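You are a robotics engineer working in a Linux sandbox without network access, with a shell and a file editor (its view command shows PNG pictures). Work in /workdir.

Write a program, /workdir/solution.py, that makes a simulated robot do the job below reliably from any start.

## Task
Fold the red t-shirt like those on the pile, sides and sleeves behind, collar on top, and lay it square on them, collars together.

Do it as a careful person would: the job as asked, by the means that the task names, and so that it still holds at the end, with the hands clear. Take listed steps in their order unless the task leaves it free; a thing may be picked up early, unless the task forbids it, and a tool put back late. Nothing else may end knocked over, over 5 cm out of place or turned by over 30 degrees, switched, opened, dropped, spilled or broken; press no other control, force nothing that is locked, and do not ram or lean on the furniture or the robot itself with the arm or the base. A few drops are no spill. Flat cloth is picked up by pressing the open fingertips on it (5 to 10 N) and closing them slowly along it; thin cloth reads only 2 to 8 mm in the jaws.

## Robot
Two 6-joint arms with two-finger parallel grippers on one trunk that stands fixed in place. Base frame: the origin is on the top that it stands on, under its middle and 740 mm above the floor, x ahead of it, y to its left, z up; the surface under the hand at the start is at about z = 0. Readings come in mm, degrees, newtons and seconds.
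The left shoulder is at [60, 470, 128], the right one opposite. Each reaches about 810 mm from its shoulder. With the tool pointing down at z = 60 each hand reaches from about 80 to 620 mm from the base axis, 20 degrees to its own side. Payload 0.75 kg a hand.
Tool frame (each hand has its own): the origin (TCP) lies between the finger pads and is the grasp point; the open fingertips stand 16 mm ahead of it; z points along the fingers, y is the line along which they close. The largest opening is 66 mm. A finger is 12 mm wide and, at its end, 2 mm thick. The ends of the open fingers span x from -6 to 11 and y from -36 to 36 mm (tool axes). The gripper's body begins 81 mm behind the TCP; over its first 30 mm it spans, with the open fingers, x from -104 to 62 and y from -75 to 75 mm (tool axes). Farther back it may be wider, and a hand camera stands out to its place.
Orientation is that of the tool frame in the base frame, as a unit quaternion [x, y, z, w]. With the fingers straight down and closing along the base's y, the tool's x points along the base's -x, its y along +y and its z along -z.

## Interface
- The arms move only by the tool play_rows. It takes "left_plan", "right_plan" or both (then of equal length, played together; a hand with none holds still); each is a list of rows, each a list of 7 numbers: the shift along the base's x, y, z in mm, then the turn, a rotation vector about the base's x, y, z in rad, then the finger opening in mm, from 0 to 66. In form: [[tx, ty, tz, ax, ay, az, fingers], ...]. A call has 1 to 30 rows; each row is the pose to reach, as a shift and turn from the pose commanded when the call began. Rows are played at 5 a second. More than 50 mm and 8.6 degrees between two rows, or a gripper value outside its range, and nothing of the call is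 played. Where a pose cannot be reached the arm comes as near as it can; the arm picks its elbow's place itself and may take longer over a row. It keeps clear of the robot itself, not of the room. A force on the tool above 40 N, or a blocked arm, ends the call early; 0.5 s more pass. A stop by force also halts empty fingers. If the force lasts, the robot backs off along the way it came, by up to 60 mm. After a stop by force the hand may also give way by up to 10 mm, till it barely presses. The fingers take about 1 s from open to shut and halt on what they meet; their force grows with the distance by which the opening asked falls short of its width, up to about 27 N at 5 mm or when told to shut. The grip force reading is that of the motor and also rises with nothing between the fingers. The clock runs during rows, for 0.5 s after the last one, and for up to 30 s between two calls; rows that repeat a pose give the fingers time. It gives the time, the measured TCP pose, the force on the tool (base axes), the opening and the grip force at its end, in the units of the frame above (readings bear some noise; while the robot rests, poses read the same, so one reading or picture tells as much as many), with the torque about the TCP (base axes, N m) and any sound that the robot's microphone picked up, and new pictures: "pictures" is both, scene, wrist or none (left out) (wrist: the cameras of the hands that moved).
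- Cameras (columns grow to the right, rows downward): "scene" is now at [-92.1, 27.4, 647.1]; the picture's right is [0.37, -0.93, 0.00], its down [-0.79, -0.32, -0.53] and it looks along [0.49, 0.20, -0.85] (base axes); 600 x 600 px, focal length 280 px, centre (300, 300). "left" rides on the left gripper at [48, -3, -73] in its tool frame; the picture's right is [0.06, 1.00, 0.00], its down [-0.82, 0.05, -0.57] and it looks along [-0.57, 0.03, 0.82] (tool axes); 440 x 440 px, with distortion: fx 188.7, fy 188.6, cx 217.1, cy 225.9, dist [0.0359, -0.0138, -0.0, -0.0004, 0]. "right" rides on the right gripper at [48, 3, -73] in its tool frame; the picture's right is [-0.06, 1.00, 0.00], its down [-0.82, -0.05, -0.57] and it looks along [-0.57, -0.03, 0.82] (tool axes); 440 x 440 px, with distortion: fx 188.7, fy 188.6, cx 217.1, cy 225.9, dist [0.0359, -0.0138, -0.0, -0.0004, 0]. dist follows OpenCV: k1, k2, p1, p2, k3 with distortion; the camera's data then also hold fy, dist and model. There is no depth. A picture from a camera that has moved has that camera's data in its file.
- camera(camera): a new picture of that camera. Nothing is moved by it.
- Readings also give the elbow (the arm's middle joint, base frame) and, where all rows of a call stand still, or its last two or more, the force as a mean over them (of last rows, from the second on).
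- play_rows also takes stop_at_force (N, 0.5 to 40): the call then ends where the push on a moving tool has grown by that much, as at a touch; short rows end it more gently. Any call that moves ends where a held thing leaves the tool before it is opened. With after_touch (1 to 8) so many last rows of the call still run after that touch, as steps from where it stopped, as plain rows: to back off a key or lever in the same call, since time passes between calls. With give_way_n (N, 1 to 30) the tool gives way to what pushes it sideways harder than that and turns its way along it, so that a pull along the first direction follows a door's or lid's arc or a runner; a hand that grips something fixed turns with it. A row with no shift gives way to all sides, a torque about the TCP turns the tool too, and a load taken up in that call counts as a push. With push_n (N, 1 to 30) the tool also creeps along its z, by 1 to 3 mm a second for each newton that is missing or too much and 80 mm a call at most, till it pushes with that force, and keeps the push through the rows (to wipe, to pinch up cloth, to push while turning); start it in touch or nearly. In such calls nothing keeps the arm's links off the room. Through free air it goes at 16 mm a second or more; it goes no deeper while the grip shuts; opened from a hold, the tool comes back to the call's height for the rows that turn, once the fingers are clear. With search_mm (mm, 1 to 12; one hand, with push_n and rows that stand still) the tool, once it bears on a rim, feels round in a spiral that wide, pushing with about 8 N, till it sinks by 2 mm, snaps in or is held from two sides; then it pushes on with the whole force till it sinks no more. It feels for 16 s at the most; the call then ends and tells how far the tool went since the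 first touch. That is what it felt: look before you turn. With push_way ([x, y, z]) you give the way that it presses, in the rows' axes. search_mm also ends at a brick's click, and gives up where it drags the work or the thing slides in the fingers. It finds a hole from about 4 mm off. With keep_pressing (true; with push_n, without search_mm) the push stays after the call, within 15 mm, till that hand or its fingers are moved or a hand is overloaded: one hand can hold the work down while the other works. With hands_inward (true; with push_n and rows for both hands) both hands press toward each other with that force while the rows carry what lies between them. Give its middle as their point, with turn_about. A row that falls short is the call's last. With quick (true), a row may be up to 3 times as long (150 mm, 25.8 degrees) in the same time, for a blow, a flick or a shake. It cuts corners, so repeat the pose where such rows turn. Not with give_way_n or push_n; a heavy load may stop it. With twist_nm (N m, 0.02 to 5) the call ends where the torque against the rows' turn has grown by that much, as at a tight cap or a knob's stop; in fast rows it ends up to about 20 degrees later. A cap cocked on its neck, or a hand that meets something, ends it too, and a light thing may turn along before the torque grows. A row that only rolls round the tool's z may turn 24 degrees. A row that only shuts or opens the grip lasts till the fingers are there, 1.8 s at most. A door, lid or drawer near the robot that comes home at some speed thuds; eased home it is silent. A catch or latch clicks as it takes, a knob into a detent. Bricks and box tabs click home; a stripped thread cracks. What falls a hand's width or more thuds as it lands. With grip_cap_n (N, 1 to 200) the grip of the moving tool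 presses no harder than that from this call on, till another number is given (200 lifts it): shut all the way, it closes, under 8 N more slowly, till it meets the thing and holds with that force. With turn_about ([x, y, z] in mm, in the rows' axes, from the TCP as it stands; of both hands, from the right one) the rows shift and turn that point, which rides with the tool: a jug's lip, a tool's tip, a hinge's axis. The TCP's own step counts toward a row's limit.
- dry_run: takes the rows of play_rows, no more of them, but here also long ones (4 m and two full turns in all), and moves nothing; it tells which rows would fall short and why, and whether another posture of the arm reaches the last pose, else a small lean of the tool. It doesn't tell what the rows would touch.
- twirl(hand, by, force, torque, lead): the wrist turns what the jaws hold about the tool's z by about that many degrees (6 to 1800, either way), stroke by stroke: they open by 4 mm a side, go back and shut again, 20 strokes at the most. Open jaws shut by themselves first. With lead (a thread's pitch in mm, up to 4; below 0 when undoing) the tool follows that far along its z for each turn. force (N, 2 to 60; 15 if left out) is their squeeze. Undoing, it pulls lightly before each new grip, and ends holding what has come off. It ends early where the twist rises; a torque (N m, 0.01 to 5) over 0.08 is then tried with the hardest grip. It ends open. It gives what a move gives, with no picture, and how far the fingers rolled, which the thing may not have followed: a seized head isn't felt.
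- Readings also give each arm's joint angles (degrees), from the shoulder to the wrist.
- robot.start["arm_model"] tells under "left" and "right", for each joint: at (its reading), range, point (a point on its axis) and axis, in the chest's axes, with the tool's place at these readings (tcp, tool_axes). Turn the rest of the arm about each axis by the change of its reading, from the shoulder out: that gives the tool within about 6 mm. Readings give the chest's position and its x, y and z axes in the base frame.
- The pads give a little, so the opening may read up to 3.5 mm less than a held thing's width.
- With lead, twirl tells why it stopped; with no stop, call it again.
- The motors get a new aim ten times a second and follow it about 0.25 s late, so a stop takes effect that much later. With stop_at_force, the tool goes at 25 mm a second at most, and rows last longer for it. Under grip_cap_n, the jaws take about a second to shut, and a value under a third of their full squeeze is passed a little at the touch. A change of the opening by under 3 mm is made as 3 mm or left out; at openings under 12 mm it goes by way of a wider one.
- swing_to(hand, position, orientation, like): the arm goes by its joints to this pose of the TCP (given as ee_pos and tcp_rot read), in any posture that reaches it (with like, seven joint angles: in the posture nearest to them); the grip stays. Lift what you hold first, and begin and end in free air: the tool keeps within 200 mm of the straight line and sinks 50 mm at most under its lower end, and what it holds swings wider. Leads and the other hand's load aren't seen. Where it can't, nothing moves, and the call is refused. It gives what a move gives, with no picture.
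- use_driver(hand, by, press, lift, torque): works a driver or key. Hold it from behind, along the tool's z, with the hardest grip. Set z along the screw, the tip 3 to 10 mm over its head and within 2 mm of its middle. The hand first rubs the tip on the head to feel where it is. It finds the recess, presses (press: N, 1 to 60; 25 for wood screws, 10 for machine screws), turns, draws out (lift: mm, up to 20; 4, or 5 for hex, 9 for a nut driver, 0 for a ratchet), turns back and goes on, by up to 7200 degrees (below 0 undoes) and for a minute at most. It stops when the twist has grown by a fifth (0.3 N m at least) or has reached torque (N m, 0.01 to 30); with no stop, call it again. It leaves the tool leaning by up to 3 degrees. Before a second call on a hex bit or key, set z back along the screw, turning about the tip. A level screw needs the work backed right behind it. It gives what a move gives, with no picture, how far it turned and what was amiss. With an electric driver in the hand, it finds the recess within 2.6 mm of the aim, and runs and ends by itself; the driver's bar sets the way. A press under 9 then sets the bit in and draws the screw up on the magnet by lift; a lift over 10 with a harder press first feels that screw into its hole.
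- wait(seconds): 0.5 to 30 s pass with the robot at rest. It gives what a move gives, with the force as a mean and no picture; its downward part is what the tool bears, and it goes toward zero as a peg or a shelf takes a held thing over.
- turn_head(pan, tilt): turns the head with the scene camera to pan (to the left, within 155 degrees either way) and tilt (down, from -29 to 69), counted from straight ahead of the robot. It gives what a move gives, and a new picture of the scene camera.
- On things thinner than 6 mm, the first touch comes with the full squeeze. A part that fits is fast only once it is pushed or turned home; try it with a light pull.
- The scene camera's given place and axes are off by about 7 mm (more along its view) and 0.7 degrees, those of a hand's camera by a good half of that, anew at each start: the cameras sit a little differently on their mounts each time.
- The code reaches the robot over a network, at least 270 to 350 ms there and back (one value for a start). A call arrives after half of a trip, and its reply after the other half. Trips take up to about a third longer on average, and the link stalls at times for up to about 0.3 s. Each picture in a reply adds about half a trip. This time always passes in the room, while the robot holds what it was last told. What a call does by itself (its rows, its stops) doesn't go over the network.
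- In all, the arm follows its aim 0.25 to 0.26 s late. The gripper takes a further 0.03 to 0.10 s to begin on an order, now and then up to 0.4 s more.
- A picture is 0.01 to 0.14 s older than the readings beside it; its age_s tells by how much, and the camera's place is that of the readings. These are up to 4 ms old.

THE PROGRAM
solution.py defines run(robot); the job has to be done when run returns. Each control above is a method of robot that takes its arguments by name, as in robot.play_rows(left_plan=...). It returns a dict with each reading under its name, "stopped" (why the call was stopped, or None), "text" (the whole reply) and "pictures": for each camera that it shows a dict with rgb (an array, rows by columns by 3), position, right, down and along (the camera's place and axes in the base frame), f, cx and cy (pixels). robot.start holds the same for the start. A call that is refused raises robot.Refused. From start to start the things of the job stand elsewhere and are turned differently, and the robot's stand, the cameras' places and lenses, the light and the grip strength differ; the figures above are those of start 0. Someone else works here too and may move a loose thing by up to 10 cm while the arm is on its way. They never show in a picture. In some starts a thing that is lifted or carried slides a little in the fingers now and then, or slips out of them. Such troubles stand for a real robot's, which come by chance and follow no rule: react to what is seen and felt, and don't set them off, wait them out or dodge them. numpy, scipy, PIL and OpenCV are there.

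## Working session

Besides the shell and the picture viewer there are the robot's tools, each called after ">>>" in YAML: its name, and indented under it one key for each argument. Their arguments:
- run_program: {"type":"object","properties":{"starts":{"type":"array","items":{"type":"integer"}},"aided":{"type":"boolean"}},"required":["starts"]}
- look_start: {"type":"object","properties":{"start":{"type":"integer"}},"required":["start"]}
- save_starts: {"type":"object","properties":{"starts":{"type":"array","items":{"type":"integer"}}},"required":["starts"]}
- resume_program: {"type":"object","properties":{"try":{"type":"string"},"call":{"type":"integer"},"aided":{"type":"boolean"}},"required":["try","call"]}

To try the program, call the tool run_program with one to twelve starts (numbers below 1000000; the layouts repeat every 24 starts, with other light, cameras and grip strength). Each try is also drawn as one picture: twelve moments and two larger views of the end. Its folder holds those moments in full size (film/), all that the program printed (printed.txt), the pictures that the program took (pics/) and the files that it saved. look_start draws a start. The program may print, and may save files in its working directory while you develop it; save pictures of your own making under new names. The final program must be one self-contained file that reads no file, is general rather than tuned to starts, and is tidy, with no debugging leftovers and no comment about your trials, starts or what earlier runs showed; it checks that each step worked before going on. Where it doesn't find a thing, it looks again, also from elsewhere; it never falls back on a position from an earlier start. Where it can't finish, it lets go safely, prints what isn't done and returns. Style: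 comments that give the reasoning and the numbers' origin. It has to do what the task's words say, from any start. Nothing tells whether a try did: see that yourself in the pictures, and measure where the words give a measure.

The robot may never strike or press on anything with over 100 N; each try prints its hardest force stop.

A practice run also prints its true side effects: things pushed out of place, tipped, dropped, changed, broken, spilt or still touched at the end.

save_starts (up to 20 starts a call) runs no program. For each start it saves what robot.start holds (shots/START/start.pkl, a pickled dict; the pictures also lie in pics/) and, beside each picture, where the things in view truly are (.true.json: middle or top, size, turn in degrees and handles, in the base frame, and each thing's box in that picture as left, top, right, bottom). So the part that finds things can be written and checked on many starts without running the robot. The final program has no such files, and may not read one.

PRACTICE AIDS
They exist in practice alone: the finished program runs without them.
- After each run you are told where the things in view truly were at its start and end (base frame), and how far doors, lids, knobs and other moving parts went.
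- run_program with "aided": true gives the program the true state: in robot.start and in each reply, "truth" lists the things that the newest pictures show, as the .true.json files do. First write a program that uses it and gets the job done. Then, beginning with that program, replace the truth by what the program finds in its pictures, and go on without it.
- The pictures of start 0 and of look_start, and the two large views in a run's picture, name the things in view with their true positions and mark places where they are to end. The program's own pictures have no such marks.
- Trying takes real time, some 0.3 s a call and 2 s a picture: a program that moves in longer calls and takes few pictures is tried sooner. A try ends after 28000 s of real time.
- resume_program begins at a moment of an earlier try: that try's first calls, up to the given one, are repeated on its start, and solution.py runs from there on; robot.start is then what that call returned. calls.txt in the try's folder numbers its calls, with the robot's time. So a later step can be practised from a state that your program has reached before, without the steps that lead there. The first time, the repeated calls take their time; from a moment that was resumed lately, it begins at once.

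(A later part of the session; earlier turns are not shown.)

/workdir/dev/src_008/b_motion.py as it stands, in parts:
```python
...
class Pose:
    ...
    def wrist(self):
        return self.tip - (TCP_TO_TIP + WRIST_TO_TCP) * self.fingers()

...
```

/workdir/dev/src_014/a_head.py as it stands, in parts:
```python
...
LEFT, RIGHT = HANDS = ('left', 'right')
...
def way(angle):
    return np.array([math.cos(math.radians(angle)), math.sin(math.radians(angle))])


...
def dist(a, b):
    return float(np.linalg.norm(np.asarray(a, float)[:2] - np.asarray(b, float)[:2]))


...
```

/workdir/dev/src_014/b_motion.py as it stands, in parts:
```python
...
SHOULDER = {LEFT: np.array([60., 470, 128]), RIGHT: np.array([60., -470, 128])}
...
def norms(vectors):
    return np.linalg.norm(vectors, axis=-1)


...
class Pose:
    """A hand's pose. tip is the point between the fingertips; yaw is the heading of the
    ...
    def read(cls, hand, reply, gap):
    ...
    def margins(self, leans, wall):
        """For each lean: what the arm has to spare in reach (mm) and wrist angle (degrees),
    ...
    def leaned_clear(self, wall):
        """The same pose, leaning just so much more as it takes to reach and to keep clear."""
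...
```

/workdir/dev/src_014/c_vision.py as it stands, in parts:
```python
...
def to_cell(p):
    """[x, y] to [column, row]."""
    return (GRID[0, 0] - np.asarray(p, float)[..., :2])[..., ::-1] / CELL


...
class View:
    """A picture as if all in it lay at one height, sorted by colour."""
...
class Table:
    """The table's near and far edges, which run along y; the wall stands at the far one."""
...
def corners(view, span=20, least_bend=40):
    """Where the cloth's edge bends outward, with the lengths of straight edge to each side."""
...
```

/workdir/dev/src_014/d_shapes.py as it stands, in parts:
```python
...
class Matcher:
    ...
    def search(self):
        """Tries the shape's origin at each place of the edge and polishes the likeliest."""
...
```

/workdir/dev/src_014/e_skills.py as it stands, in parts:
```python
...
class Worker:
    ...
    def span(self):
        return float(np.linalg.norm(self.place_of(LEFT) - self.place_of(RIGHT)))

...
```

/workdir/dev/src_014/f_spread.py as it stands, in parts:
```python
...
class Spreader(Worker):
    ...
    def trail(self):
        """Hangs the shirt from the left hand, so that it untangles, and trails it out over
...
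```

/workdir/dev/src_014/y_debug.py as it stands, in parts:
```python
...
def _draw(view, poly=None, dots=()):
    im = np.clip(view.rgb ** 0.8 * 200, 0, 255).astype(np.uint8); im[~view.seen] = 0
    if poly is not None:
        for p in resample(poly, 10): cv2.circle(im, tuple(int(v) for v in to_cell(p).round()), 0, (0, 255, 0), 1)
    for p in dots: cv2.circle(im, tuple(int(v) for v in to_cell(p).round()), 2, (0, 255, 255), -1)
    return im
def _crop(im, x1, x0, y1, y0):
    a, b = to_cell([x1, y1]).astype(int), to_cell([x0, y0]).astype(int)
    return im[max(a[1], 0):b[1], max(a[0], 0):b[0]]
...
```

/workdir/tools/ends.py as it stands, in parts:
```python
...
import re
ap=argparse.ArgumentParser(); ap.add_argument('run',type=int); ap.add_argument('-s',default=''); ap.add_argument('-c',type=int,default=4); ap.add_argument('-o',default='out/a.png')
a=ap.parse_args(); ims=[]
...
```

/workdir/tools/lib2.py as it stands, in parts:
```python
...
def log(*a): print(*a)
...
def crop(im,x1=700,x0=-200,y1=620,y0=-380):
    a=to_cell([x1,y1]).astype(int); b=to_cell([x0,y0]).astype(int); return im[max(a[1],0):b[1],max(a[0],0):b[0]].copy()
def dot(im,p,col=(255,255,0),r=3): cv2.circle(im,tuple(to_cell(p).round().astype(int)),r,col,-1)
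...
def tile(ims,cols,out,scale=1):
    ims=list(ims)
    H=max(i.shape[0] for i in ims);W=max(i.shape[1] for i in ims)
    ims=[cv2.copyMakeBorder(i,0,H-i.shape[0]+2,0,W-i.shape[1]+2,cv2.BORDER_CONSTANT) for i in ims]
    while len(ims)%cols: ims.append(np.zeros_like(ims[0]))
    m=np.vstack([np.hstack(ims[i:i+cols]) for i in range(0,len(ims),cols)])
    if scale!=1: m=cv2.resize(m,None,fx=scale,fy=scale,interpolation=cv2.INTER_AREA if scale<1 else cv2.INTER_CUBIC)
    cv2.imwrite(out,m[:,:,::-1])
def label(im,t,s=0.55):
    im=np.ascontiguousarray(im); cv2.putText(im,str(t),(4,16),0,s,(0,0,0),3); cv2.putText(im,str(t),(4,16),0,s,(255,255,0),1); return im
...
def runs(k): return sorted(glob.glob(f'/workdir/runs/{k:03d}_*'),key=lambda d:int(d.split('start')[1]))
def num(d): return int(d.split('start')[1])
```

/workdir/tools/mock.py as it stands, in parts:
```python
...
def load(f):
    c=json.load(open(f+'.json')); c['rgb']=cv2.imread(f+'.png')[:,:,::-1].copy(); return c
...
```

```bash
cd /workdir; grep -B3 "leant on" runs/014_start5/texts.txt | grep -E "^---|leant"; grep -E "#(2[0-9]|3[0-9]|4[0-6]) " runs/014_start5/log.txt | sed -E 's/real [0-9]+//; s/\.0//g' | cut -c1-170; cat runs/014_start5/printed.txt | tail -5; cat tools/mock.py
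```

```text
--- 44 play_rows
the right forearm leant on something, up to 5 N
--- 45 play_rows
the right forearm leant on something, up to 7 N
--- 46 play_rows
the right forearm leant on something, up to 4 N
 70.4 #20 hung 379  l [556. 360. 379.] F[ 3. -1. -3.] w3.9/6.6 r [551. -19. 389.] F[-10. -10.  -7.] w3.9/10.3 [[545, -40, 159], [558, -30, 350], [584, 302, 247], [528, 28
 76.2 #22 laid 389  l [279. 480.  12.] F[-6. -0. -2.] w3.6/6.8 r [154. 111.  13.] F[  0. -13.   1.] w3.6/9.6 [[357, 32, 2], [194, 93, 17], [387, 387, 12], [529, 306, 6]] 
 81.8 #24 see the first side [353. 500.] -108 from [373. 486.] -112 3.2 [[-74, -74, -76, -78, -80], [189, 235, 160, 158, 156]] [[16, 20, 10], [435, 435, 435]]
 81.8 #24 seen  [[357, 32, 2], [195, 94, 17], [387, 387, 12], [529, 306, 5]] [354, 485, 2] 22
 85.4 #25 pinch right [359.  59.] closing -18 yaw 72 [2. 7.] guess [-9. -3.] shift [-11.  -1.]
 89.7 #26 pinched  r [358.  64.   5.] F[ 4.  7. 12.] w2.8/33
 89.7 #27 pinch left [533. 319.] closing -18 yaw -128 [ 9. 11.] guess [-8.  1.] shift [-6. -9.]
 94.5 #28 pinched  l [538. 317.   4.] F[-0.  0.  9.] w3.9/32.6
 98.7 #30 flap  l [327. 383.  32.] F[-1. -2.  5.] w3.9/33 r [272.  86.  18.] F[ -2. -19.   1.] w2.8/32.9 [[258, 71, 22], [205, 92, 17], [402, 375, 11], [322, 384, 33]] [3
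103.1 #32 see the second side [377. 490.] -110 from [366. 496.] -108 4.2 [[-82, -81, -81, -82, -82], [82, 80, 83, 80, 81]] [[21, 27, 20], [436, 433, 434]]
103.1 #32 seen  [[247, 71, 23], [206, 92, 17], [402, 375, 11], [287, 391, 32]] [373, 475, 2] 32
116.5 #36 slid  l [194. 199.   3.] F[-1.  7.  8.] w0/25 r [407.  48.   6.] F[-5. -4.  8.] w0/25.8 [[503, 81, 24], [481, 39, 17], [205, 253, 11], [183, 138, 30]] [105, 229
120.4 #38 see the second side [107. 225.] -23 from [105. 218.] -24 3.3 [[-84, -81, -82, -83, -85], [80, 78, 83, 83, 81]] [[5, 12, 12], [436, 425, 429]]
120.4 #38 seen  [[504, 78, 24], [484, 36, 17], [209, 250, 10], [184, 133, 29]] [109, 226, 2] 29
120.4 #38 see the second side [107. 225.] -23 from [105. 218.] -24 3.3 [[-84, -81, -82, -83, -85], [80, 78, 83, 83, 81]] [[5, 12, 12], [436, 425, 429]]
120.4 #38 seen  [[504, 78, 24], [484, 36, 17], [209, 250, 10], [184, 133, 29]] [109, 226, 2] 29
123.6 #39 pinch left [519. 112.] closing -23 yaw 61 [0. 0.] guess [-10.  -1.] shift [-4. -3.]
128.4 #40 pinched  l [527. 111.   2.] F[-5.  4. 10.] w2.8/33.4
128.4 #41 pinch right [470.  -1.] closing -23 yaw 67 [ 8. 19.] guess [-10.  -3.] shift [-0. -9.]
133.1 #42 pinched  r [472.   1.   9.] F[-5. -3. 10.] w3.1/32.7
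139.1 #44 halved  l [175. 265.  30.] F[-2. -1.  4.] w2.8/33.4 r [132. 148.  28.] F[ 1. -4.  4.] w2.8/32.3 [[135, 250, 31], [123, 195, 53], [226, 245, 8], [188, 124, 16]] 
143.2 #46 see the half fold [120. 218.] -22 from [116. 221.] -23 1.5 [[-88, -85, nan, nan, nan], [87, 88, nan, nan, nan]] [[4, 16, 10], [212, 216, 217]]
143.2 #46 seen  [[132, 255, 4], [108, 202, 4], [226, 244, 8], [190, 123, 16]] [127, 217, 2] 39
something sticks out of the folded shirt; no corner of the shirt is within reach; no corner of the shirt is within reach; NOT DONE
import sys,os,json,pickle,numpy as np,cv2,math,time
from scipy.spatial.transform import Rotation as Rot
os.makedirs('/tmp/mock',exist_ok=True); os.chdir('/tmp/mock')
if os.path.exists('log.txt'): os.remove('log.txt')
S={}; exec(compile(open('/workdir/solution.py').read(),'/workdir/solution.py','exec'),S)
B={}; exec(open('/workdir/dev/base1.py').read(),B)
FAR=float(sys.argv[1]) if len(sys.argv)>1 else 620
PILE=[float(x) for x in sys.argv[2:5]] or [150,-180,10]
G=S['GRID']; paint=S['paint']; Frame=S['Frame']
scene=json.load(open('/workdir/runs/007_start9/pics/001_scene.json'))
def load(f):
    c=json.load(open(f+'.json')); c['rgb']=cv2.imread(f+'.png')[:,:,::-1].copy(); return c
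T9=S['Table'](S['View'](load('/workdir/runs/007_start9/pics/001_scene')))
def mask(n,dx=0,dy=0):
    m=S['View'](load(f'/workdir/runs/007_start9/pics/{n}_scene'),3,T9).cloth
    return np.roll(m,(-dx//2,-dy//2),(0,1))
class Mock:
    class Refused(Exception): pass
    def __init__(s):
        st=pickle.load(open('/workdir/shots/9/start.pkl','rb')); s.wcam={h:st['pictures'][h] for h in('left','right')}
        s.p={h:np.array(st[h+'_ee_pos']) for h in s.wcam}; s.R={h:Rot.from_quat(st[h+'_tcp_rot']) for h in s.wcam}
        s.rel={h:{k:s.R[h].inv().apply(np.array(s.wcam[h][k])-(s.p[h] if k=='position' else 0)) for k in('position','right','down','along')} for h in s.wcam}
        s.g={h:66 for h in s.wcam}; s.t=0; s.cloth=mask('001'); s.sun=None; s.start=s.reply(['scene'])
    def render(s,cam):
        tex=np.full(G.shape[:2]+(3,),200,np.uint8); tex[G[...,0]>FAR]=(150,140,120); tex[G[...,0]<FAR-750]=(160,100,100)
        tex[s.cloth]=(150,55,55)
        if s.sun is not None: tex[np.linalg.norm(G-s.sun,axis=-1)<35]=(210,180,80)
        n=600 if 'dist' not in cam or cam['dist'] is None else 440
        u,v=np.meshgrid(np.arange(n),np.arange(n)); x=(u-cam['cx'])/cam['f']; y=(v-cam['cy'])/cam['f']
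        d=np.array(cam['along'])+x[...,None]*np.array(cam['right'])+y[...,None]*np.array(cam['down']); p=np.array(cam['position'])
        def lay(tex,z,border):
            P=p+d*((z-p[2])/np.minimum(d[...,2],-1e-3))[...,None]; c=np.clip(S['to_cell'](P),-99,9999).astype(np.float32)
            return cv2.remap(tex,c[...,0],c[...,1],cv2.INTER_LINEAR,borderValue=border)
        im=lay(tex,3,(150,140,120))
        f=Frame(np.array(PILE[:2])+108*S['way'](PILE[2]),PILE[2]+180)
        if p[2]>45: im[lay(paint(f.place(S['FOLDED'])).astype(np.uint8),40,0)>0]=(60,100,180)
        if p[2]>65 and getattr(s,'top',None) is not None: im[lay(s.top.astype(np.uint8),58,0)>0]=(150,55,55)
        return dict(cam,rgb=im)
    def reply(s,pics=()):
        r=dict(time_s=s.t,stopped=None,text='',pictures={})
        for h in s.p:
            r.update({h+'_ee_pos':s.p[h].tolist(),h+'_tcp_rot':s.R[h].as_quat().tolist(),h+'_grip_width':s.g[h] or 3.5,h+'_force':[0,0,0],h+'_finger_force':0})
        for n in pics:
            cam=scene if n=='scene' else dict(s.wcam[n],**{k:s.R[n].apply(v)+(s.p[n] if k=='position' else 0) for k,v in s.rel[n].items()})
            r['pictures'][n]=s.render(cam)
        return r
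    def turn_head(s,pan,tilt): s.t+=1.5; return s.reply(['scene'])
    def camera(s,camera): return s.reply([camera])
    def wait(s,seconds): s.t+=seconds; return s.reply()
    def play_rows(s,left_plan=None,right_plan=None,pictures=None,quick=False,**kw):
        plans={h:p for h,p in(('left',left_plan),('right',right_plan)) if p}
        if 'stop_at_force' in kw: plans={h:p[:2] for h,p in plans.items()}
        p0=dict(s.p);R0=dict(s.R); n=len(next(iter(plans.values()))); assert 1<=n<=30
        k=3 if quick else 1; worst={}
        def note(key,val):
            if key not in worst or val<worst[key][0]: worst[key]=(val,i,{h:s.p[h].round().tolist() for h in plans})
        for i in range(n):
            for h,pl in plans.items():
                p=p0[h]+pl[i][:3]; R=Rot.from_rotvec(pl[i][3:6])*R0[h]
                assert np.linalg.norm(p-s.p[h])<=50*k and np.degrees((R*s.R[h].inv()).magnitude())<=8.6*k,(h,i,p,s.p[h])
                s.p[h],s.R[h],s.g[h]=p,R,pl[i][6]; assert 0<=pl[i][6]<=66
                q=B['ik'](h,p,R)
                if q is None: note(h+' UNREACHABLE',-1)
                else:
                    if q[4]<12: note(h+' wrist near straight',q[4])
                    if q[4]>122 or abs(q[5])>172 or abs(q[3])>80 or not -100<q[1]<68 or q[2]>172: note(h+' joints %s'%q.round(),-1)
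            r=s.reply(); P={h:S['Pose'].read(h,r,0) for h in s.p}
            for h in plans:
                room=P[h].margins(P[h].lean[None],FAR)[1][0]
                if room<10: note(h+' room',round(room))
            if P['left'].gap_to(P['right'])<15: note('hands',round(P['left'].gap_to(P['right'])))
        for key,v in list(worst.items())[:4]: S['log']('   !!',key,v)
        if n>=29: S['log']('   .. rows',n)
        s.t+=n/5+0.9
        return s.reply({None:[],'scene':['scene'],'wrist':list(plans),'both':['scene',*plans]}[pictures])
m=Mock(); st=S['state']; N=[0]
way=S['way']; az=S['azimuth']
if os.environ.get('FORCE'): S['FORCE']=eval(os.environ['FORCE'])
def state(job,tag,*hands):
    st(job,tag,*hands); L,R=job.place_of('left')[:2],job.place_of('right')[:2]; tag=tag.split()[0]; mid=(L+R)/2; h=az(L-R)
    if tag=='trailed': m.cloth=mask('006',-40,20)
    if tag=='away':
        m.sun=None; m.cloth=paint(Frame(mid+[170,0],180).place(S['SHIRT']))&(G[...,0]<mid[0]-10)
    if tag=='toward':
        f=Frame([0,0],-136); hold=f.place([423,96]); f=Frame(R-hold-[40,0],f.angle)
        m.cloth=paint(f.place(S['SHIRT']))&(G[...,0]>mid[0]-10); m.sun=f.place(S['PRINT'])
    if tag=='laid':
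        f=Frame(mid,h+180); f=Frame(mid,h+180-2.5); m.f=Frame(f.place([-234,80]),f.angle); m.sun=None
        m.cloth=paint(m.f.place(S['ONE_SIDE_IN']))
    if tag=='flap': m.cloth=paint(m.f.place(S['STRIP']+[0,13]))
    if tag=='slid':
        f=Frame(L,h+180-az([255,-50])); m.f=Frame(f.place([-88,-15]),f.angle); m.cloth=paint(m.f.place(S['STRIP']))
    if tag=='halved': m.cloth=paint(m.f.place(S['FOLDED']))
    if tag=='placed':
        m.cloth=np.zeros_like(m.cloth); m.top=paint(Frame(mid+190*way(h-90),h+90).place(S['FOLDED']))
    if 'scene' in job.arms.reply['pictures']: job.arms.reply=m.reply(['scene'])
S['state']=state
S['MAX_ATTEMPTS']=1
t0=time.time()
try: S['run'](m)
finally: print(open('log.txt').read()); print('cpu',time.time()-t0)
```

```bash
cd /workdir; python3 - <<'E'
import json,glob
for d in sorted(glob.glob('/workdir/runs/014_*')):
    c=json.load(open(d+'/pics/001_scene.json')); print(d[-7:],[round(v) for v in c['position']],round(c['f']))
E
ls runs/014_start5/film runs/014_start5/pics | tr '\n' ' ' | cut -c1-1500
```

```text
_start0 [-86, 20, 651] 280
_start1 [-86, 20, 651] 278
start10 [-86, 20, 651] 308
start13 [-86, 20, 651] 270
start14 [-86, 20, 651] 252
start17 [-86, 20, 651] 298
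start20 [-86, 20, 651] 271
start23 [-86, 20, 651] 304
_start4 [-86, 20, 651] 286
_start5 [-86, 20, 651] 290
_start7 [-86, 20, 651] 234
_start9 [-86, 20, 651] 305
runs/014_start5/film: 00_0s.png 01_11s.png 02_43s.png 03_57s.png 04_76s.png 05_103s.png 06_120s.png 07_154s.png 08_174s.png 09_205s.png 10_252s.png 11_261s.png  runs/014_start5/pics: 000_left.json 000_left.png 000_right.json 000_right.png 000_scene.json 000_scene.png 001_scene.json 001_scene.png 002_scene.json 002_scene.png 003_left.json 003_left.png 006_scene.json 006_scene.png 007_right.json 007_right.png 011_scene.json 011_scene.png 013_right.json 013_right.png 019_scene.json 019_scene.png 021_left.json 021_left.png 032_scene.json 032_scene.png 033_left.json 033_left.png 033_right.json 033_right.png 036_left.json 036_left.png 042_scene.json 042_scene.png 050_scene.json 050_scene.png 051_left.json 051_left.png 051_right.json 051_right.png 054_right.json 054_right.png 060_scene.json 060_scene.png 061_left.json 061_left.png 061_right.json 061_right.png 063_right.json 063_right.png 066_scene.json 066_scene.png 070_scene.json 070_scene.png 071_right.json 071_right.png 073_scene.json 073_scene.png 074_left.json 074_left.png 078_scene.json 078_scene.png 083_scene.json 083_scene.png 084_left.json 084_left.png 086_scene.json 086_scene.png 087_right.json 087_right.png 092_scene.json 092_scene.png 094_right.json 094_right.png 098_scene.json 098_scene.png 101_scene.json 101_scene.png 
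```

```bash
cd /workdir; cat > /tmp/t.py <<'E'
exec(open('/workdir/tools/lib2.py').read())
def polegap(p):
    balls,shoulder=p.balls(p.lean[None]),SHOULDER[p.hand]; wrist=balls[:,-1]; span=wrist-shoulder
    slope=np.arctan2(norms(span[:,:2]),span[:,2])+np.arccos(np.minimum(norms(span)/606,1)); outward=span[:,:2]/norms(span[:,:2])[:,None]
    f=np.c_[np.sin(slope)[:,None]*outward,np.cos(slope)][0]
    pts=wrist[0]-np.arange(0,300,10)[:,None]*f
    d=np.hypot(pts[:,0]+0.18*pts[:,2],pts[:,1]); k=d.argmin()
    return wrist[0].round(),k*10,pts[k].round(),d[k].round(), norms(span).round()
for s,tip,ang,sh in ((5,[132,148,28],-23,[0,-9]),(0,[93,75,23],-15,[0,10]),(14,[85,66,21],-16,[0,0]),(20,[49,106,12],-38,[0,0]),(10,[118,-31,28],-5,[0,0])):
    import re
    L=[l for l in open(f'/workdir/runs/014_start{s}/log.txt') if ' pinch right' in l][3]
    sh=[float(v) for v in re.search(r'shift \[(.*?)\]',L)[1].split()]; yaw=float(re.search(r'yaw (\S+)',L)[1])
    for splay in (0,10,20):
        p=Pose(RIGHT,np.array(tip,float)+[*sh,0],yaw,33*way(ang)+splay*way(ang+90)).leaned_clear(620)
        print(s,sh,yaw,splay,p.lean.round(),polegap(p),p.margins(p.lean[None],620))
E
python3 /tmp/t.py
```

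```text
5 [-0.0, -9.0] 67.0 0 [30.  9.] (array([ 23., 106., 212.]), np.int64(100), array([ 30.,   7., 225.]), np.float64(70.0), array([584.])) (array([2.39068363]), array([19.25324387]))
5 [-0.0, -9.0] 67.0 10 [31.  9.] (array([ 20., 106., 210.]), np.int64(100), array([ 27.,   7., 223.]), np.float64(68.0), array([583.])) (array([3.08838458]), array([16.5354682]))
5 [-0.0, -9.0] 67.0 20 [32.  9.] (array([ 17., 109., 209.]), np.int64(100), array([ 25.,  10., 221.]), np.float64(65.0), array([586.])) (array([0.19593317]), array([14.36781404]))
0 [12.0, 4.0] 75.0 0 [16. -8.] (array([ 46., 107., 229.]), np.int64(100), array([ 48.,   7., 237.]), np.float64(92.0), array([586.])) (array([0.09056561]), array([13.7322582]))
0 [12.0, 4.0] 75.0 10 [14. -7.] (array([ 51., 105., 231.]), np.int64(100), array([ 53.,   5., 240.]), np.float64(96.0), array([584.])) (array([2.23569447]), array([14.31878778]))
0 [12.0, 4.0] 75.0 20 [15. -7.] (array([ 49., 106., 230.]), np.int64(100), array([ 51.,   6., 239.]), np.float64(94.0), array([585.])) (array([1.10741232]), array([14.11718097]))
14 [12.0, -19.0] 74.0 0 [ -0. -15.] (array([ 98., 103., 230.]), np.int64(110), array([ 91.,  -6., 240.]), np.float64(134.0), array([583.])) (array([2.58041054]), array([14.57067977]))
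14 [12.0, -19.0] 74.0 10 [ -3. -13.] (array([106.,  97., 231.]), np.int64(110), array([ 98., -11., 244.]), np.float64(142.0), array([578.])) (array([7.54243064]), array([14.64524236]))
14 [12.0, -19.0] 74.0 20 [  0. -16.] (array([ 96., 106., 229.]), np.int64(110), array([ 89.,  -3., 238.]), np.float64(132.0), array([586.])) (array([0.06967605]), array([15.14150091]))
20 [-8.0, -25.0] 52.0 0 [-5. -6.] (array([ 60., 105., 226.]), np.int64(100), array([ 60.,   5., 237.]), np.float64(103.0), array([583.])) (array([2.9910075]), array([10.17795758]))
20 [-8.0, -25.0] 52.0 10 [-5. -6.] (array([ 59., 105., 226.]), np.int64(100), array([ 59.,   6., 236.]), np.float64(102.0), array([583.])) (array([2.54629575]), array([10.1766423]))
20 [-8.0, -25.0] 52.0 20 [-5. -7.] (array([ 59., 106., 226.]), np.int64(100), array([ 59.,   6., 236.]), np.float64(102.0), array([584.])) (array([2.10150504]), array([10.1741215]))
10 [2.0, 4.0] 95.0 0 [ 4. 26.] (array([ 106., -122.,  221.]), np.int64(0), array([ 106., -122.,  221.]), np.float64(190.0), array([363.])) (array([11.32702663]), array([14.3011672]))
10 [2.0, 4.0] 95.0 10 [10. 32.] (array([  85., -141.,  208.]), np.int64(0), array([  85., -141.,  208.]), np.float64(187.0), array([339.])) (array([0.68830828]), array([14.289133]))
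10 [2.0, 4.0] 95.0 20 [10. 32.] (array([  86., -141.,  208.]), np.int64(0), array([  86., -141.,  208.]), np.float64(187.0), array([340.])) (array([0.77796545]), array([14.38557463]))
```

```bash
cd /workdir; grep -B1 -H "PILE MOVED" runs/014_*/log.txt | sed -E 's/real [0-9]+//; s/\.0//g; s/F\[[^]]*\]//g' | cut -c1-170; python3 - <<'E'
import json,glob
for n in (0,5,13,20,1,9):
  for g in glob.glob(f'/workdir/shots/{n}/pics/*scene.true.json'):
    for t in json.load(open(g))['things']:
        if 'folded' in t['name']: print(n,t['name'],t['centre'],t['yaw'])
E
```

```text
runs/014_start1/log.txt- 81.1 #24 seen  [[457, -53, 2], [313, -73, 14], [312, 273, 10], [491, 261, 1]] [264, 337, 2] 28
runs/014_start1/log.txt: 81.1 #24 PILE MOVED [-6. -5.  0.] at seen
0 folded blue t-shirt [255.0, -141.0, 31.0] -99.0
0 folded green t-shirt [252.0, -154.0, 10.0] -101.0
1 folded blue t-shirt [118.0, -197.0, 31.0] -79.0
1 folded green t-shirt [120.0, -199.0, 10.0] -82.0
```

```bash
cd /workdir; cat > /tmp/t.py <<'E'
exec(open('/workdir/tools/lib2.py').read())
import re
ims=[]
for d in runs(14):
    T=Table(View(load(d+'/pics/001_scene')))
    L=open(d+'/log.txt').read().split('\n')
    times={}
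    for f in sorted(glob.glob(d+'/pics/*scene.json')): times[f]=json.load(open(f))
    trails=[l for l in L if ' trailed ' in l]
    # the trail pictures: the scene pictures just before a right wrist picture, with the hand parked at the trail's end
    snaps=sorted(glob.glob(d+'/snap_*trail.jpg'))
    for l,sn in zip(trails,snaps):
        ref=cv2.imread(sn)[:,:,::-1].astype(float); best=None
        for f in times:
            v=View(load(f[:-5]),3,T); im=_crop(_draw(v),620,20,540,-200)
            e=np.abs(im-ref).mean()
            if best is None or e<best[0]: best=(e,v,f)
            if e<2.5: break
        v=best[1]; held=np.array([float(x) for x in re.search(r' l \[(.*?)\]',l)[1].split()])
        im=_draw(v)
        for c in corners(v):
            if dist(c.point,held)>280:
                dot(im,c.point,(0,255,255),2); cv2.putText(im,'%d/%d'%(dist(c.point,held),c.bend),tuple((to_cell(c.point)+[4,0]).astype(int)),0,0.33,(0,0,160),1)
        ims.append(label(crop(im,520,150,500,-100),f'{num(d)} {l[:5]}',0.4))
tile(ims,6,'out/a.png',1.15)
E
time python3 /tmp/t.py
```

```text
real	0m29.026s
user	0m28.362s
sys	0m1.235s
```

View /workdir/out/a.png

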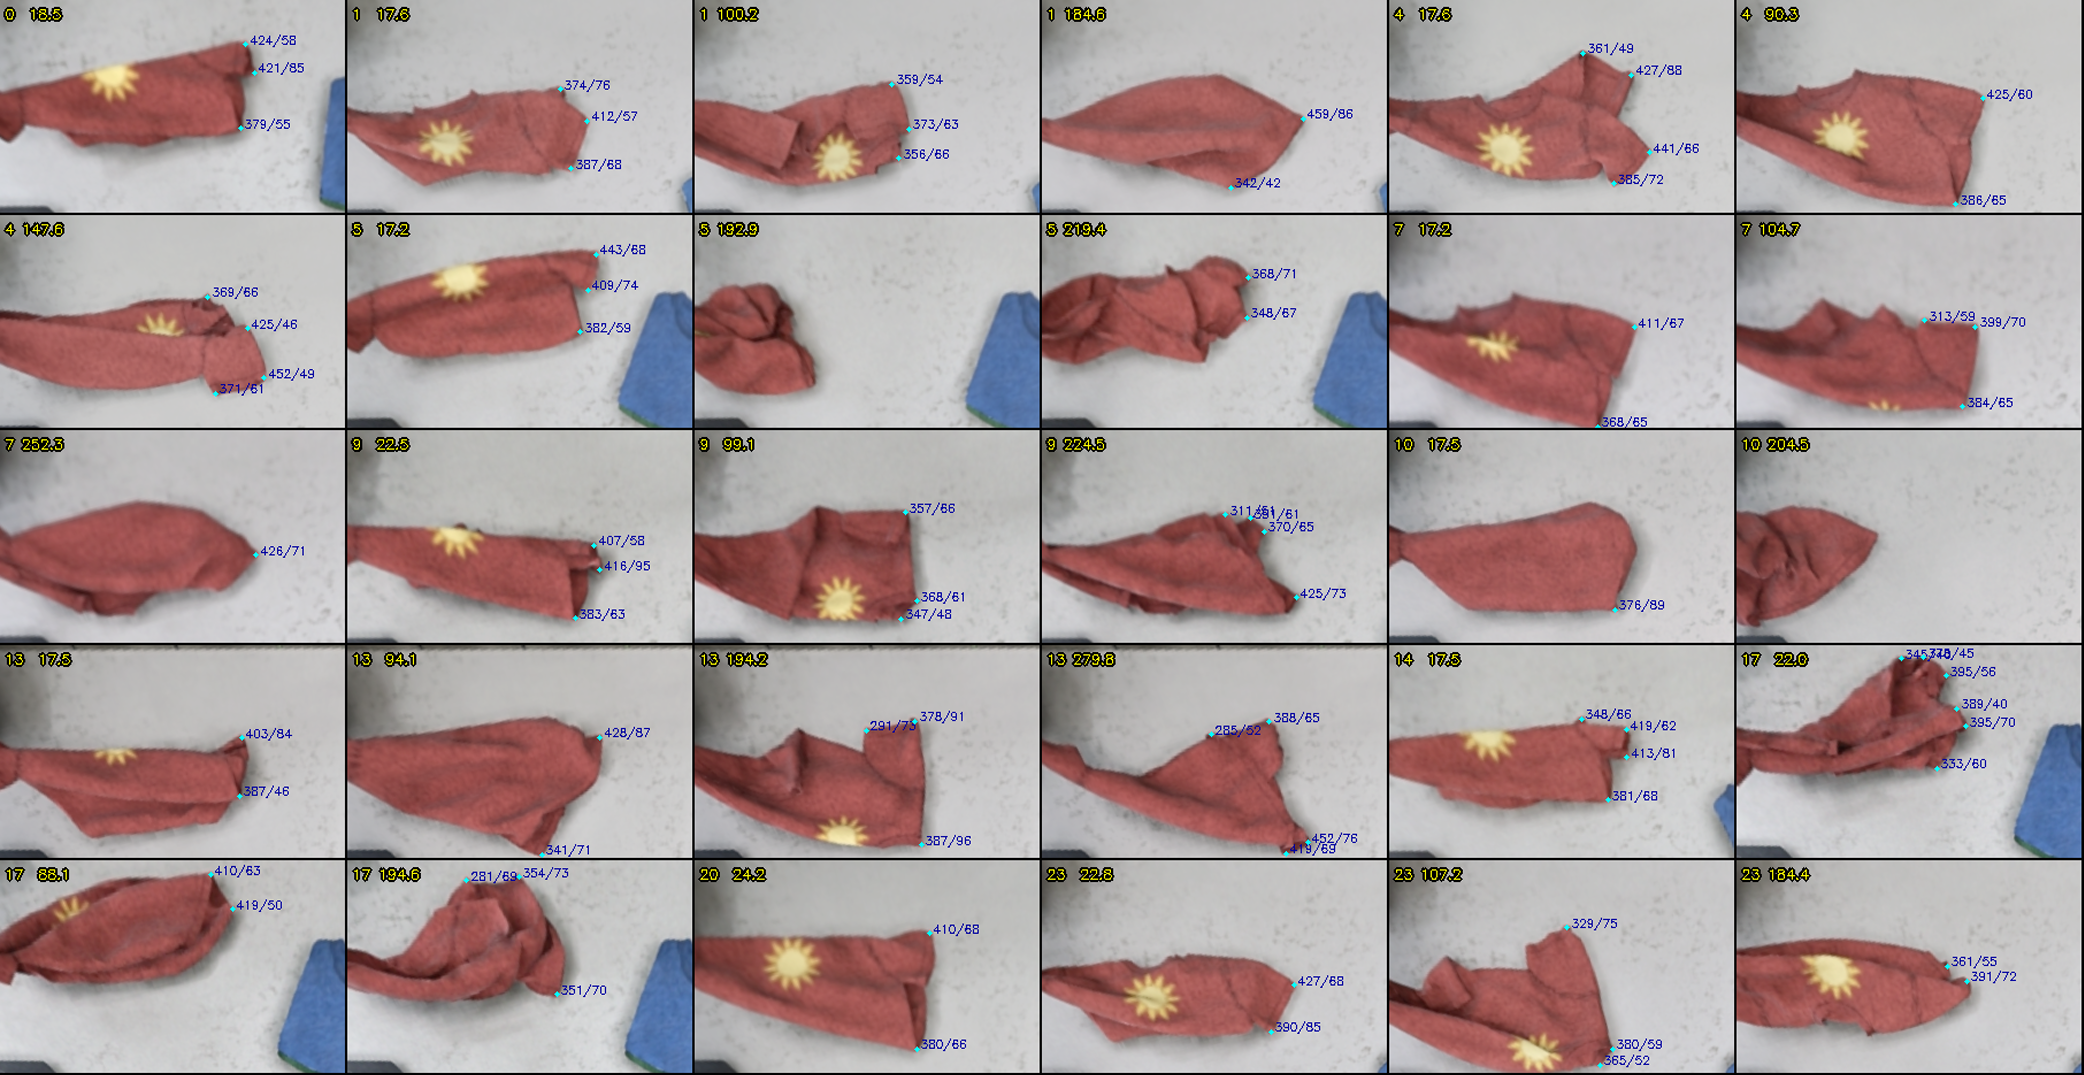

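```bash
cd /workdir && wc -l src/*.py && cat src/a_head.py src/b_motion.py
```

```text
   46 src/a_head.py
  229 src/b_motion.py
  170 src/c_vision.py
  136 src/d_shapes.py
  231 src/e_skills.py
  183 src/f_spread.py
  247 src/g_fold.py
   66 src/y_debug.py
   24 src/z_exp.py
   28 src/z_probe.py
   21 src/z_res.py
 1381 total
"""Folds the red t-shirt like those on the pile and lays it on them.

Lengths are in mm and angles in degrees, in the base frame unless said otherwise.
"""
import itertools
import math

import cv2
import numpy as np
from scipy import ndimage, optimize
from scipy.spatial.transform import Rotation

LEFT, RIGHT = HANDS = ('left', 'right')
OTHER = {LEFT: RIGHT, RIGHT: LEFT}
SIDE = {LEFT: 1, RIGHT: -1}


class Setback(Exception):
    """A step did not work, but the shirt can be taken up again."""


def unit(v):
    v = np.asarray(v, float)
    return v / (np.linalg.norm(v) + 1e-9)


def way(angle):
    return np.array([math.cos(math.radians(angle)), math.sin(math.radians(angle))])


def azimuth(v):
    return math.degrees(math.atan2(v[1], v[0]))


def wrap(angle, period=360):
    return (angle + period / 2) % period - period / 2


def dist(a, b):
    return float(np.linalg.norm(np.asarray(a, float)[:2] - np.asarray(b, float)[:2]))


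def at(xy, z):
    return np.array([xy[0], xy[1], z], float)


# ---------------------------------------------------------------- arms

SHOULDER = {LEFT: np.array([60., 470, 128]), RIGHT: np.array([60., -470, 128])}
UPPER_ARM, FOREARM, WRIST_TO_TCP = 306, 300, 200   # from robot.start['arm_model']
TCP_TO_TIP = 16
MAX_WRIST_REACH = 586   # leaves the elbow bent by 30 degrees
WRIST_PITCH = 14, 116   # straight, the wrist has to flip; its joint ends at 126
MAX_ROLL = 168          # the joint ends at 175
DOWN = Rotation.from_quat([0, 1, 0, 0])
# The hand's rail, its block, its camera and its wrist, as [x, y, z, radius] in tool axes.
HAND_BALLS = np.array([[0, 46, -84, 36], [0, -46, -84, 36], [-80, 0, -116, 30], [44, 0, -84, 22],
                       [0, 0, -140, 36], [0, 0, -200, 42]], float)
FOREARM_RADIUS = 30
# The robot's own parts, as dry_run finds them: [radius, height] of an arm's foot and
# shoulder and of the pole's foot; the head's pole leans back.
ARM_FOOT, POLE_FOOT, POLE_RADIUS, POLE_SLOPE = ([100, 95], [65, 180]), [50, 85], 22, -0.18
LEAST_ROOM = 14
WALL_DOUBT = 12   # how much nearer the wall may be than it looks


def bearing(hand, p):
    return azimuth(np.asarray(p)[:2] - SHOULDER[hand][:2])


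def radius(hand, p):
    return dist(p, SHOULDER[hand])


def norms(vectors):
    return np.linalg.norm(vectors, axis=-1)


def square_grid(half, step):
    marks = np.arange(-half, half + 1, step)
    return np.stack(np.meshgrid(marks, marks), -1).reshape(-1, 2)


def leaning(lean):
    lean = np.radians(lean)
    return Rotation.from_rotvec(np.stack([lean[..., 1], -lean[..., 0], 0 * lean[..., 0]], -1))


class Pose:
    """A hand's pose. tip is the point between the fingertips; yaw is the heading of the
    tool's -x, so the jaws close along yaw + 90; lean is how many degrees the fingers
    swing out of the vertical, toward x and y."""

    def __init__(self, hand, tip, yaw, lean=(0, 0), gap=0):
        self.hand, self.tip, self.gap = hand, np.array(tip, float), gap
        self.bearing = bearing(hand, tip)
        self.yaw, self.lean = yaw, np.array(lean, float)

    @classmethod
    def read(cls, hand, reply, gap):
        rotation = Rotation.from_quat(reply[hand + '_tcp_rot'])
        fingers = rotation.apply([0, 0, 1])
        lean = math.degrees(math.acos(np.clip(-fingers[2], -1, 1))) * unit(fingers[:2])
        pose = cls(hand, np.array(reply[hand + '_ee_pos']) + TCP_TO_TIP * fingers, 0, lean, gap)
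        heading = azimuth((leaning(lean).inv() * rotation).apply([-1, 0, 0]))
        pose.yaw = pose.bearing + wrap(heading - pose.bearing)
        return pose

    def rotation(self, lean=None):
        return leaning(self.lean if lean is None else lean) * (Rotation.from_rotvec([0, 0, math.radians(self.yaw)]) * DOWN)

    def tcp(self):
        return self.tip - self.rotation().apply([0, 0, TCP_TO_TIP])

    def balls(self, lean=None):
        """The middles of HAND_BALLS, for one lean or for many."""
        offsets = HAND_BALLS[:, :3] - [0, 0, TCP_TO_TIP]
        return self.tip + np.einsum('...ij,kj->...ki', self.rotation(lean).as_matrix(), offsets)

    def margins(self, leans, wall):
        """For each lean: what the arm has to spare in reach (mm) and wrist angle (degrees),
        and the least gap between the arm and the wall, the table or the robot."""
        balls, shoulder = self.balls(leans), SHOULDER[self.hand]
        wrist = balls[:, -1]
        fingers, span = (self.tip - wrist) / (TCP_TO_TIP + WRIST_TO_TCP), wrist - shoulder
        slope = np.arctan2(norms(span[:, :2]), span[:, 2]) + np.arccos(np.minimum(norms(span) / (UPPER_ARM + FOREARM), 1))
        outward = span[:, :2] / norms(span[:, :2])[:, None]
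        forearm, inward = (np.c_[np.sin(a)[:, None] * outward, np.cos(a)] for a in (slope, slope + np.pi / 2))
        pitch = np.degrees(np.arccos(np.clip((forearm * fingers).sum(1), -1, 1)))
        bent = np.degrees(np.arcsin(np.clip((inward * fingers).sum(1), -1, 1)))
        seen_from_tool = self.rotation(leans).inv().apply(forearm)
        turned = self.yaw - self.bearing
        roll = turned + wrap(np.degrees(np.arctan2(-seen_from_tool[:, 1], -seen_from_tool[:, 0])) - turned)
        spare = np.min([MAX_WRIST_REACH - norms(span), WRIST_PITCH[1] - pitch, bent - WRIST_PITCH[0],
                        MAX_ROLL + 3 - np.abs(roll)], axis=0)

        marks = np.arange(45, FOREARM, 45)
        balls = np.concatenate([balls, wrist[:, None] - marks[:, None] * forearm[:, None]], 1)
        x, y, z = np.moveaxis(balls, -1, 0)
        post = lambda away, size: np.maximum(away - size[0], z - size[1])
        before_pole = x - POLE_SLOPE * z   # an arm must not look for a way round behind it
        gaps = [wall - WALL_DOUBT - x, z - min(self.tip[2], PILE_HEIGHT),
                np.hypot(np.maximum(before_pole, 0), y) + np.minimum(before_pole, 0) * (np.abs(y) < 45) - POLE_RADIUS,
                post(np.hypot(x, y), POLE_FOOT), *(post(norms(balls[..., :2] - shoulder[:2]), size) for size in ARM_FOOT)]
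        return spare, (np.min(gaps, axis=0) - np.r_[HAND_BALLS[:, 3], [FOREARM_RADIUS] * len(marks)]).min(1)

    def leaned_clear(self, wall):
        """The same pose, leaning just so much more as it takes to reach and to keep clear."""
        best = self.lean
        for offsets in (np.zeros((1, 2)), square_grid(96, 6), square_grid(5, 1)):
            leans = best + offsets
            spare, room = self.margins(leans, wall)
            cost = norms(leans - self.lean) + 10 * np.maximum(0, -spare) + 3 * np.maximum(0, LEAST_ROOM - room)
            if cost.min() == 0:
                return self
            best = leans[np.argmin(cost)]
        return Pose(self.hand, self.tip, self.yaw, best, self.gap)

    def gap_to(self, other):
        between = norms(self.balls()[:, None] - other.balls())
        return (between - HAND_BALLS[:, 3] - HAND_BALLS[:, 3:]).min()

    def toward(self, goal, part, swing=False):
        """Part of the way to the goal: straight, or swinging round the arm's foot."""
        mix = lambda a, b: a + part * (b - a)
        tip = mix(self.tip, goal.tip)
        if swing:
            out = mix(radius(self.hand, self.tip), radius(self.hand, goal.tip))
            tip[:2] = SHOULDER[self.hand][:2] + out * way(mix(self.bearing, goal.bearing))
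        pose = Pose(self.hand, tip, mix(self.yaw, goal.yaw), mix(self.lean, goal.lean), goal.gap)
        pose.yaw = pose.bearing + np.clip(pose.yaw - pose.bearing, -MAX_ROLL, MAX_ROLL)
        return pose

    def moved(self, by):
        return Pose(self.hand, self.tip + by, self.yaw, self.lean, self.gap)


def to(tip=None, yaw=None, lean=None, gap=None, by=None):
    """A hand's goal in one leg of a move; what is left out stays as it is. A new tip
    brings the fingers as upright as the arm allows, unless a lean is given."""
    return dict(tip=tip, yaw=yaw, lean=lean, gap=gap, by=by)


class Leg:
    """A stretch of a move: the hands' goals, at what mean speed, in how many rows at least.
    With swing the hands go round the arms' feet; with taut they keep their distance."""

    def __init__(self, goals=None, speed=500, rows=1, ease=False, swing=False, taut=False):
        self.goals, self.speed, self.rows = goals or {}, speed, rows
        self.ease, self.swing, self.taut = ease, swing, taut

    def between(self, start, end, part):
        row = {h: start[h].toward(end[h], part, self.swing) for h in start}
        if self.taut:
            span = lambda poses: poses[LEFT].tip - poses[RIGHT].tip
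            length = (1 - part) * np.linalg.norm(span(start)) + part * np.linalg.norm(span(end))
            short = length * unit(span(row)) - span(row)
            row = {h: row[h].moved(SIDE[h] * short / 2) for h in row}
        return row


class Arms:
    """Turns legs into rows. The soft joints rest off their command, so each move is
    reckoned from the measured pose and the error does not add up."""

    def __init__(self, robot):
        self.robot, self.reply, self.wall = robot, robot.start, 1000
        self.gap = {h: float(np.clip(robot.start[h + '_grip_width'], 0, 66)) for h in HANDS}

    def pose(self, hand):
        return Pose.read(hand, self.reply, self.gap[hand])

    def holds(self, hand):
        """Shut on nothing the jaws read 0.0; on cloth, 1 mm and more."""
        return self.gap[hand] == 0 and 0.3 < self.reply[hand + '_grip_width'] < 25

    def holds_both_plies(self, hand):
        """A pleat of one ply reads about 2 mm, of front and back 3 mm; more in a light grip."""
        return self.reply[hand + '_grip_width'] > (2.65 if self.reply[hand + '_finger_force'] > 12 else 3.25)

    def goal_pose(self, now, goal):
        pick = lambda key, default: default if goal[key] is None else goal[key]
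        tip = pick('tip', now.tip + pick('by', 0))
        pose = Pose(now.hand, tip, pick('yaw', now.yaw), pick('lean', now.lean if goal['tip'] is None else (0, 0)),
                    pick('gap', now.gap))
        return pose.toward(pose, 1).leaned_clear(self.wall)

    def leg_rows(self, start, end, leg, quick):
        max_step, max_turn = (140, 22) if quick else (46, 8)   # a little under the rows' limits

        def steps(a, b):
            turn = lambda h: math.degrees((b[h].rotation() * a[h].rotation().inv()).magnitude())
            return math.ceil(max(max(np.linalg.norm(b[h].tcp() - a[h].tcp()) / max_step, turn(h) / max_turn,
                                     abs(b[h].yaw - a[h].yaw) / max_turn, 1) for h in a))
        length = max(np.linalg.norm(end[h].tip - start[h].tip) for h in start)
        parts = np.linspace(0, 1, 1 + max(leg.rows, math.ceil(5 * length / leg.speed), steps(start, end)))[1:]
        rows = [start]
        for part in (1 - np.cos(np.pi * parts)) / 2 if leg.ease else parts:
            last, row = rows[-1], {h: p.leaned_clear(self.wall) for h, p in leg.between(start, end, part).items()}
            count = steps(last, row)
            rows += [{h: last[h].toward(row[h], k / count) for h in row} for k in range(1, count + 1)]
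        return rows[1:]

    def move(self, *legs, pictures=None, **options):
        """Plays the legs; tells whether they were played to the end."""
        quick = not options
        hands = [h for h in HANDS if any(h in leg.goals for leg in legs)]
        now, rows = {h: self.pose(h) for h in hands}, []
        anchor = now
        for leg in legs:
            end = {h: self.goal_pose(now[h], leg.goals.get(h, to())) for h in hands}
            rows += self.leg_rows(now, end, leg, quick)
            now = end
        while rows:
            played, rows = rows[:30], rows[30:]
            call = {h + '_plan': [[float(v) for v in (*(row[h].tcp() - anchor[h].tcp()),
                                                      *(row[h].rotation() * anchor[h].rotation().inv()).as_rotvec(),
                                                      row[h].gap)] for row in played] for h in hands}
            if quick:
                call['quick'] = True
            if pictures and not rows:
                call['pictures'] = pictures
            try:
                self.reply = self.robot.play_rows(**call, **options)
            except self.robot.Refused:
                log('REFUSED')
                return False
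            anchor = played[-1]
            self.gap.update({h: anchor[h].gap for h in hands})
            if self.reply['stopped'] or 'out of reach' in self.reply['text']:
                log('stopped', self.reply['stopped'], [l for l in self.reply['text'].split('\n') if 'reach' in l or 'stop' in l])
                return False
        return True
```

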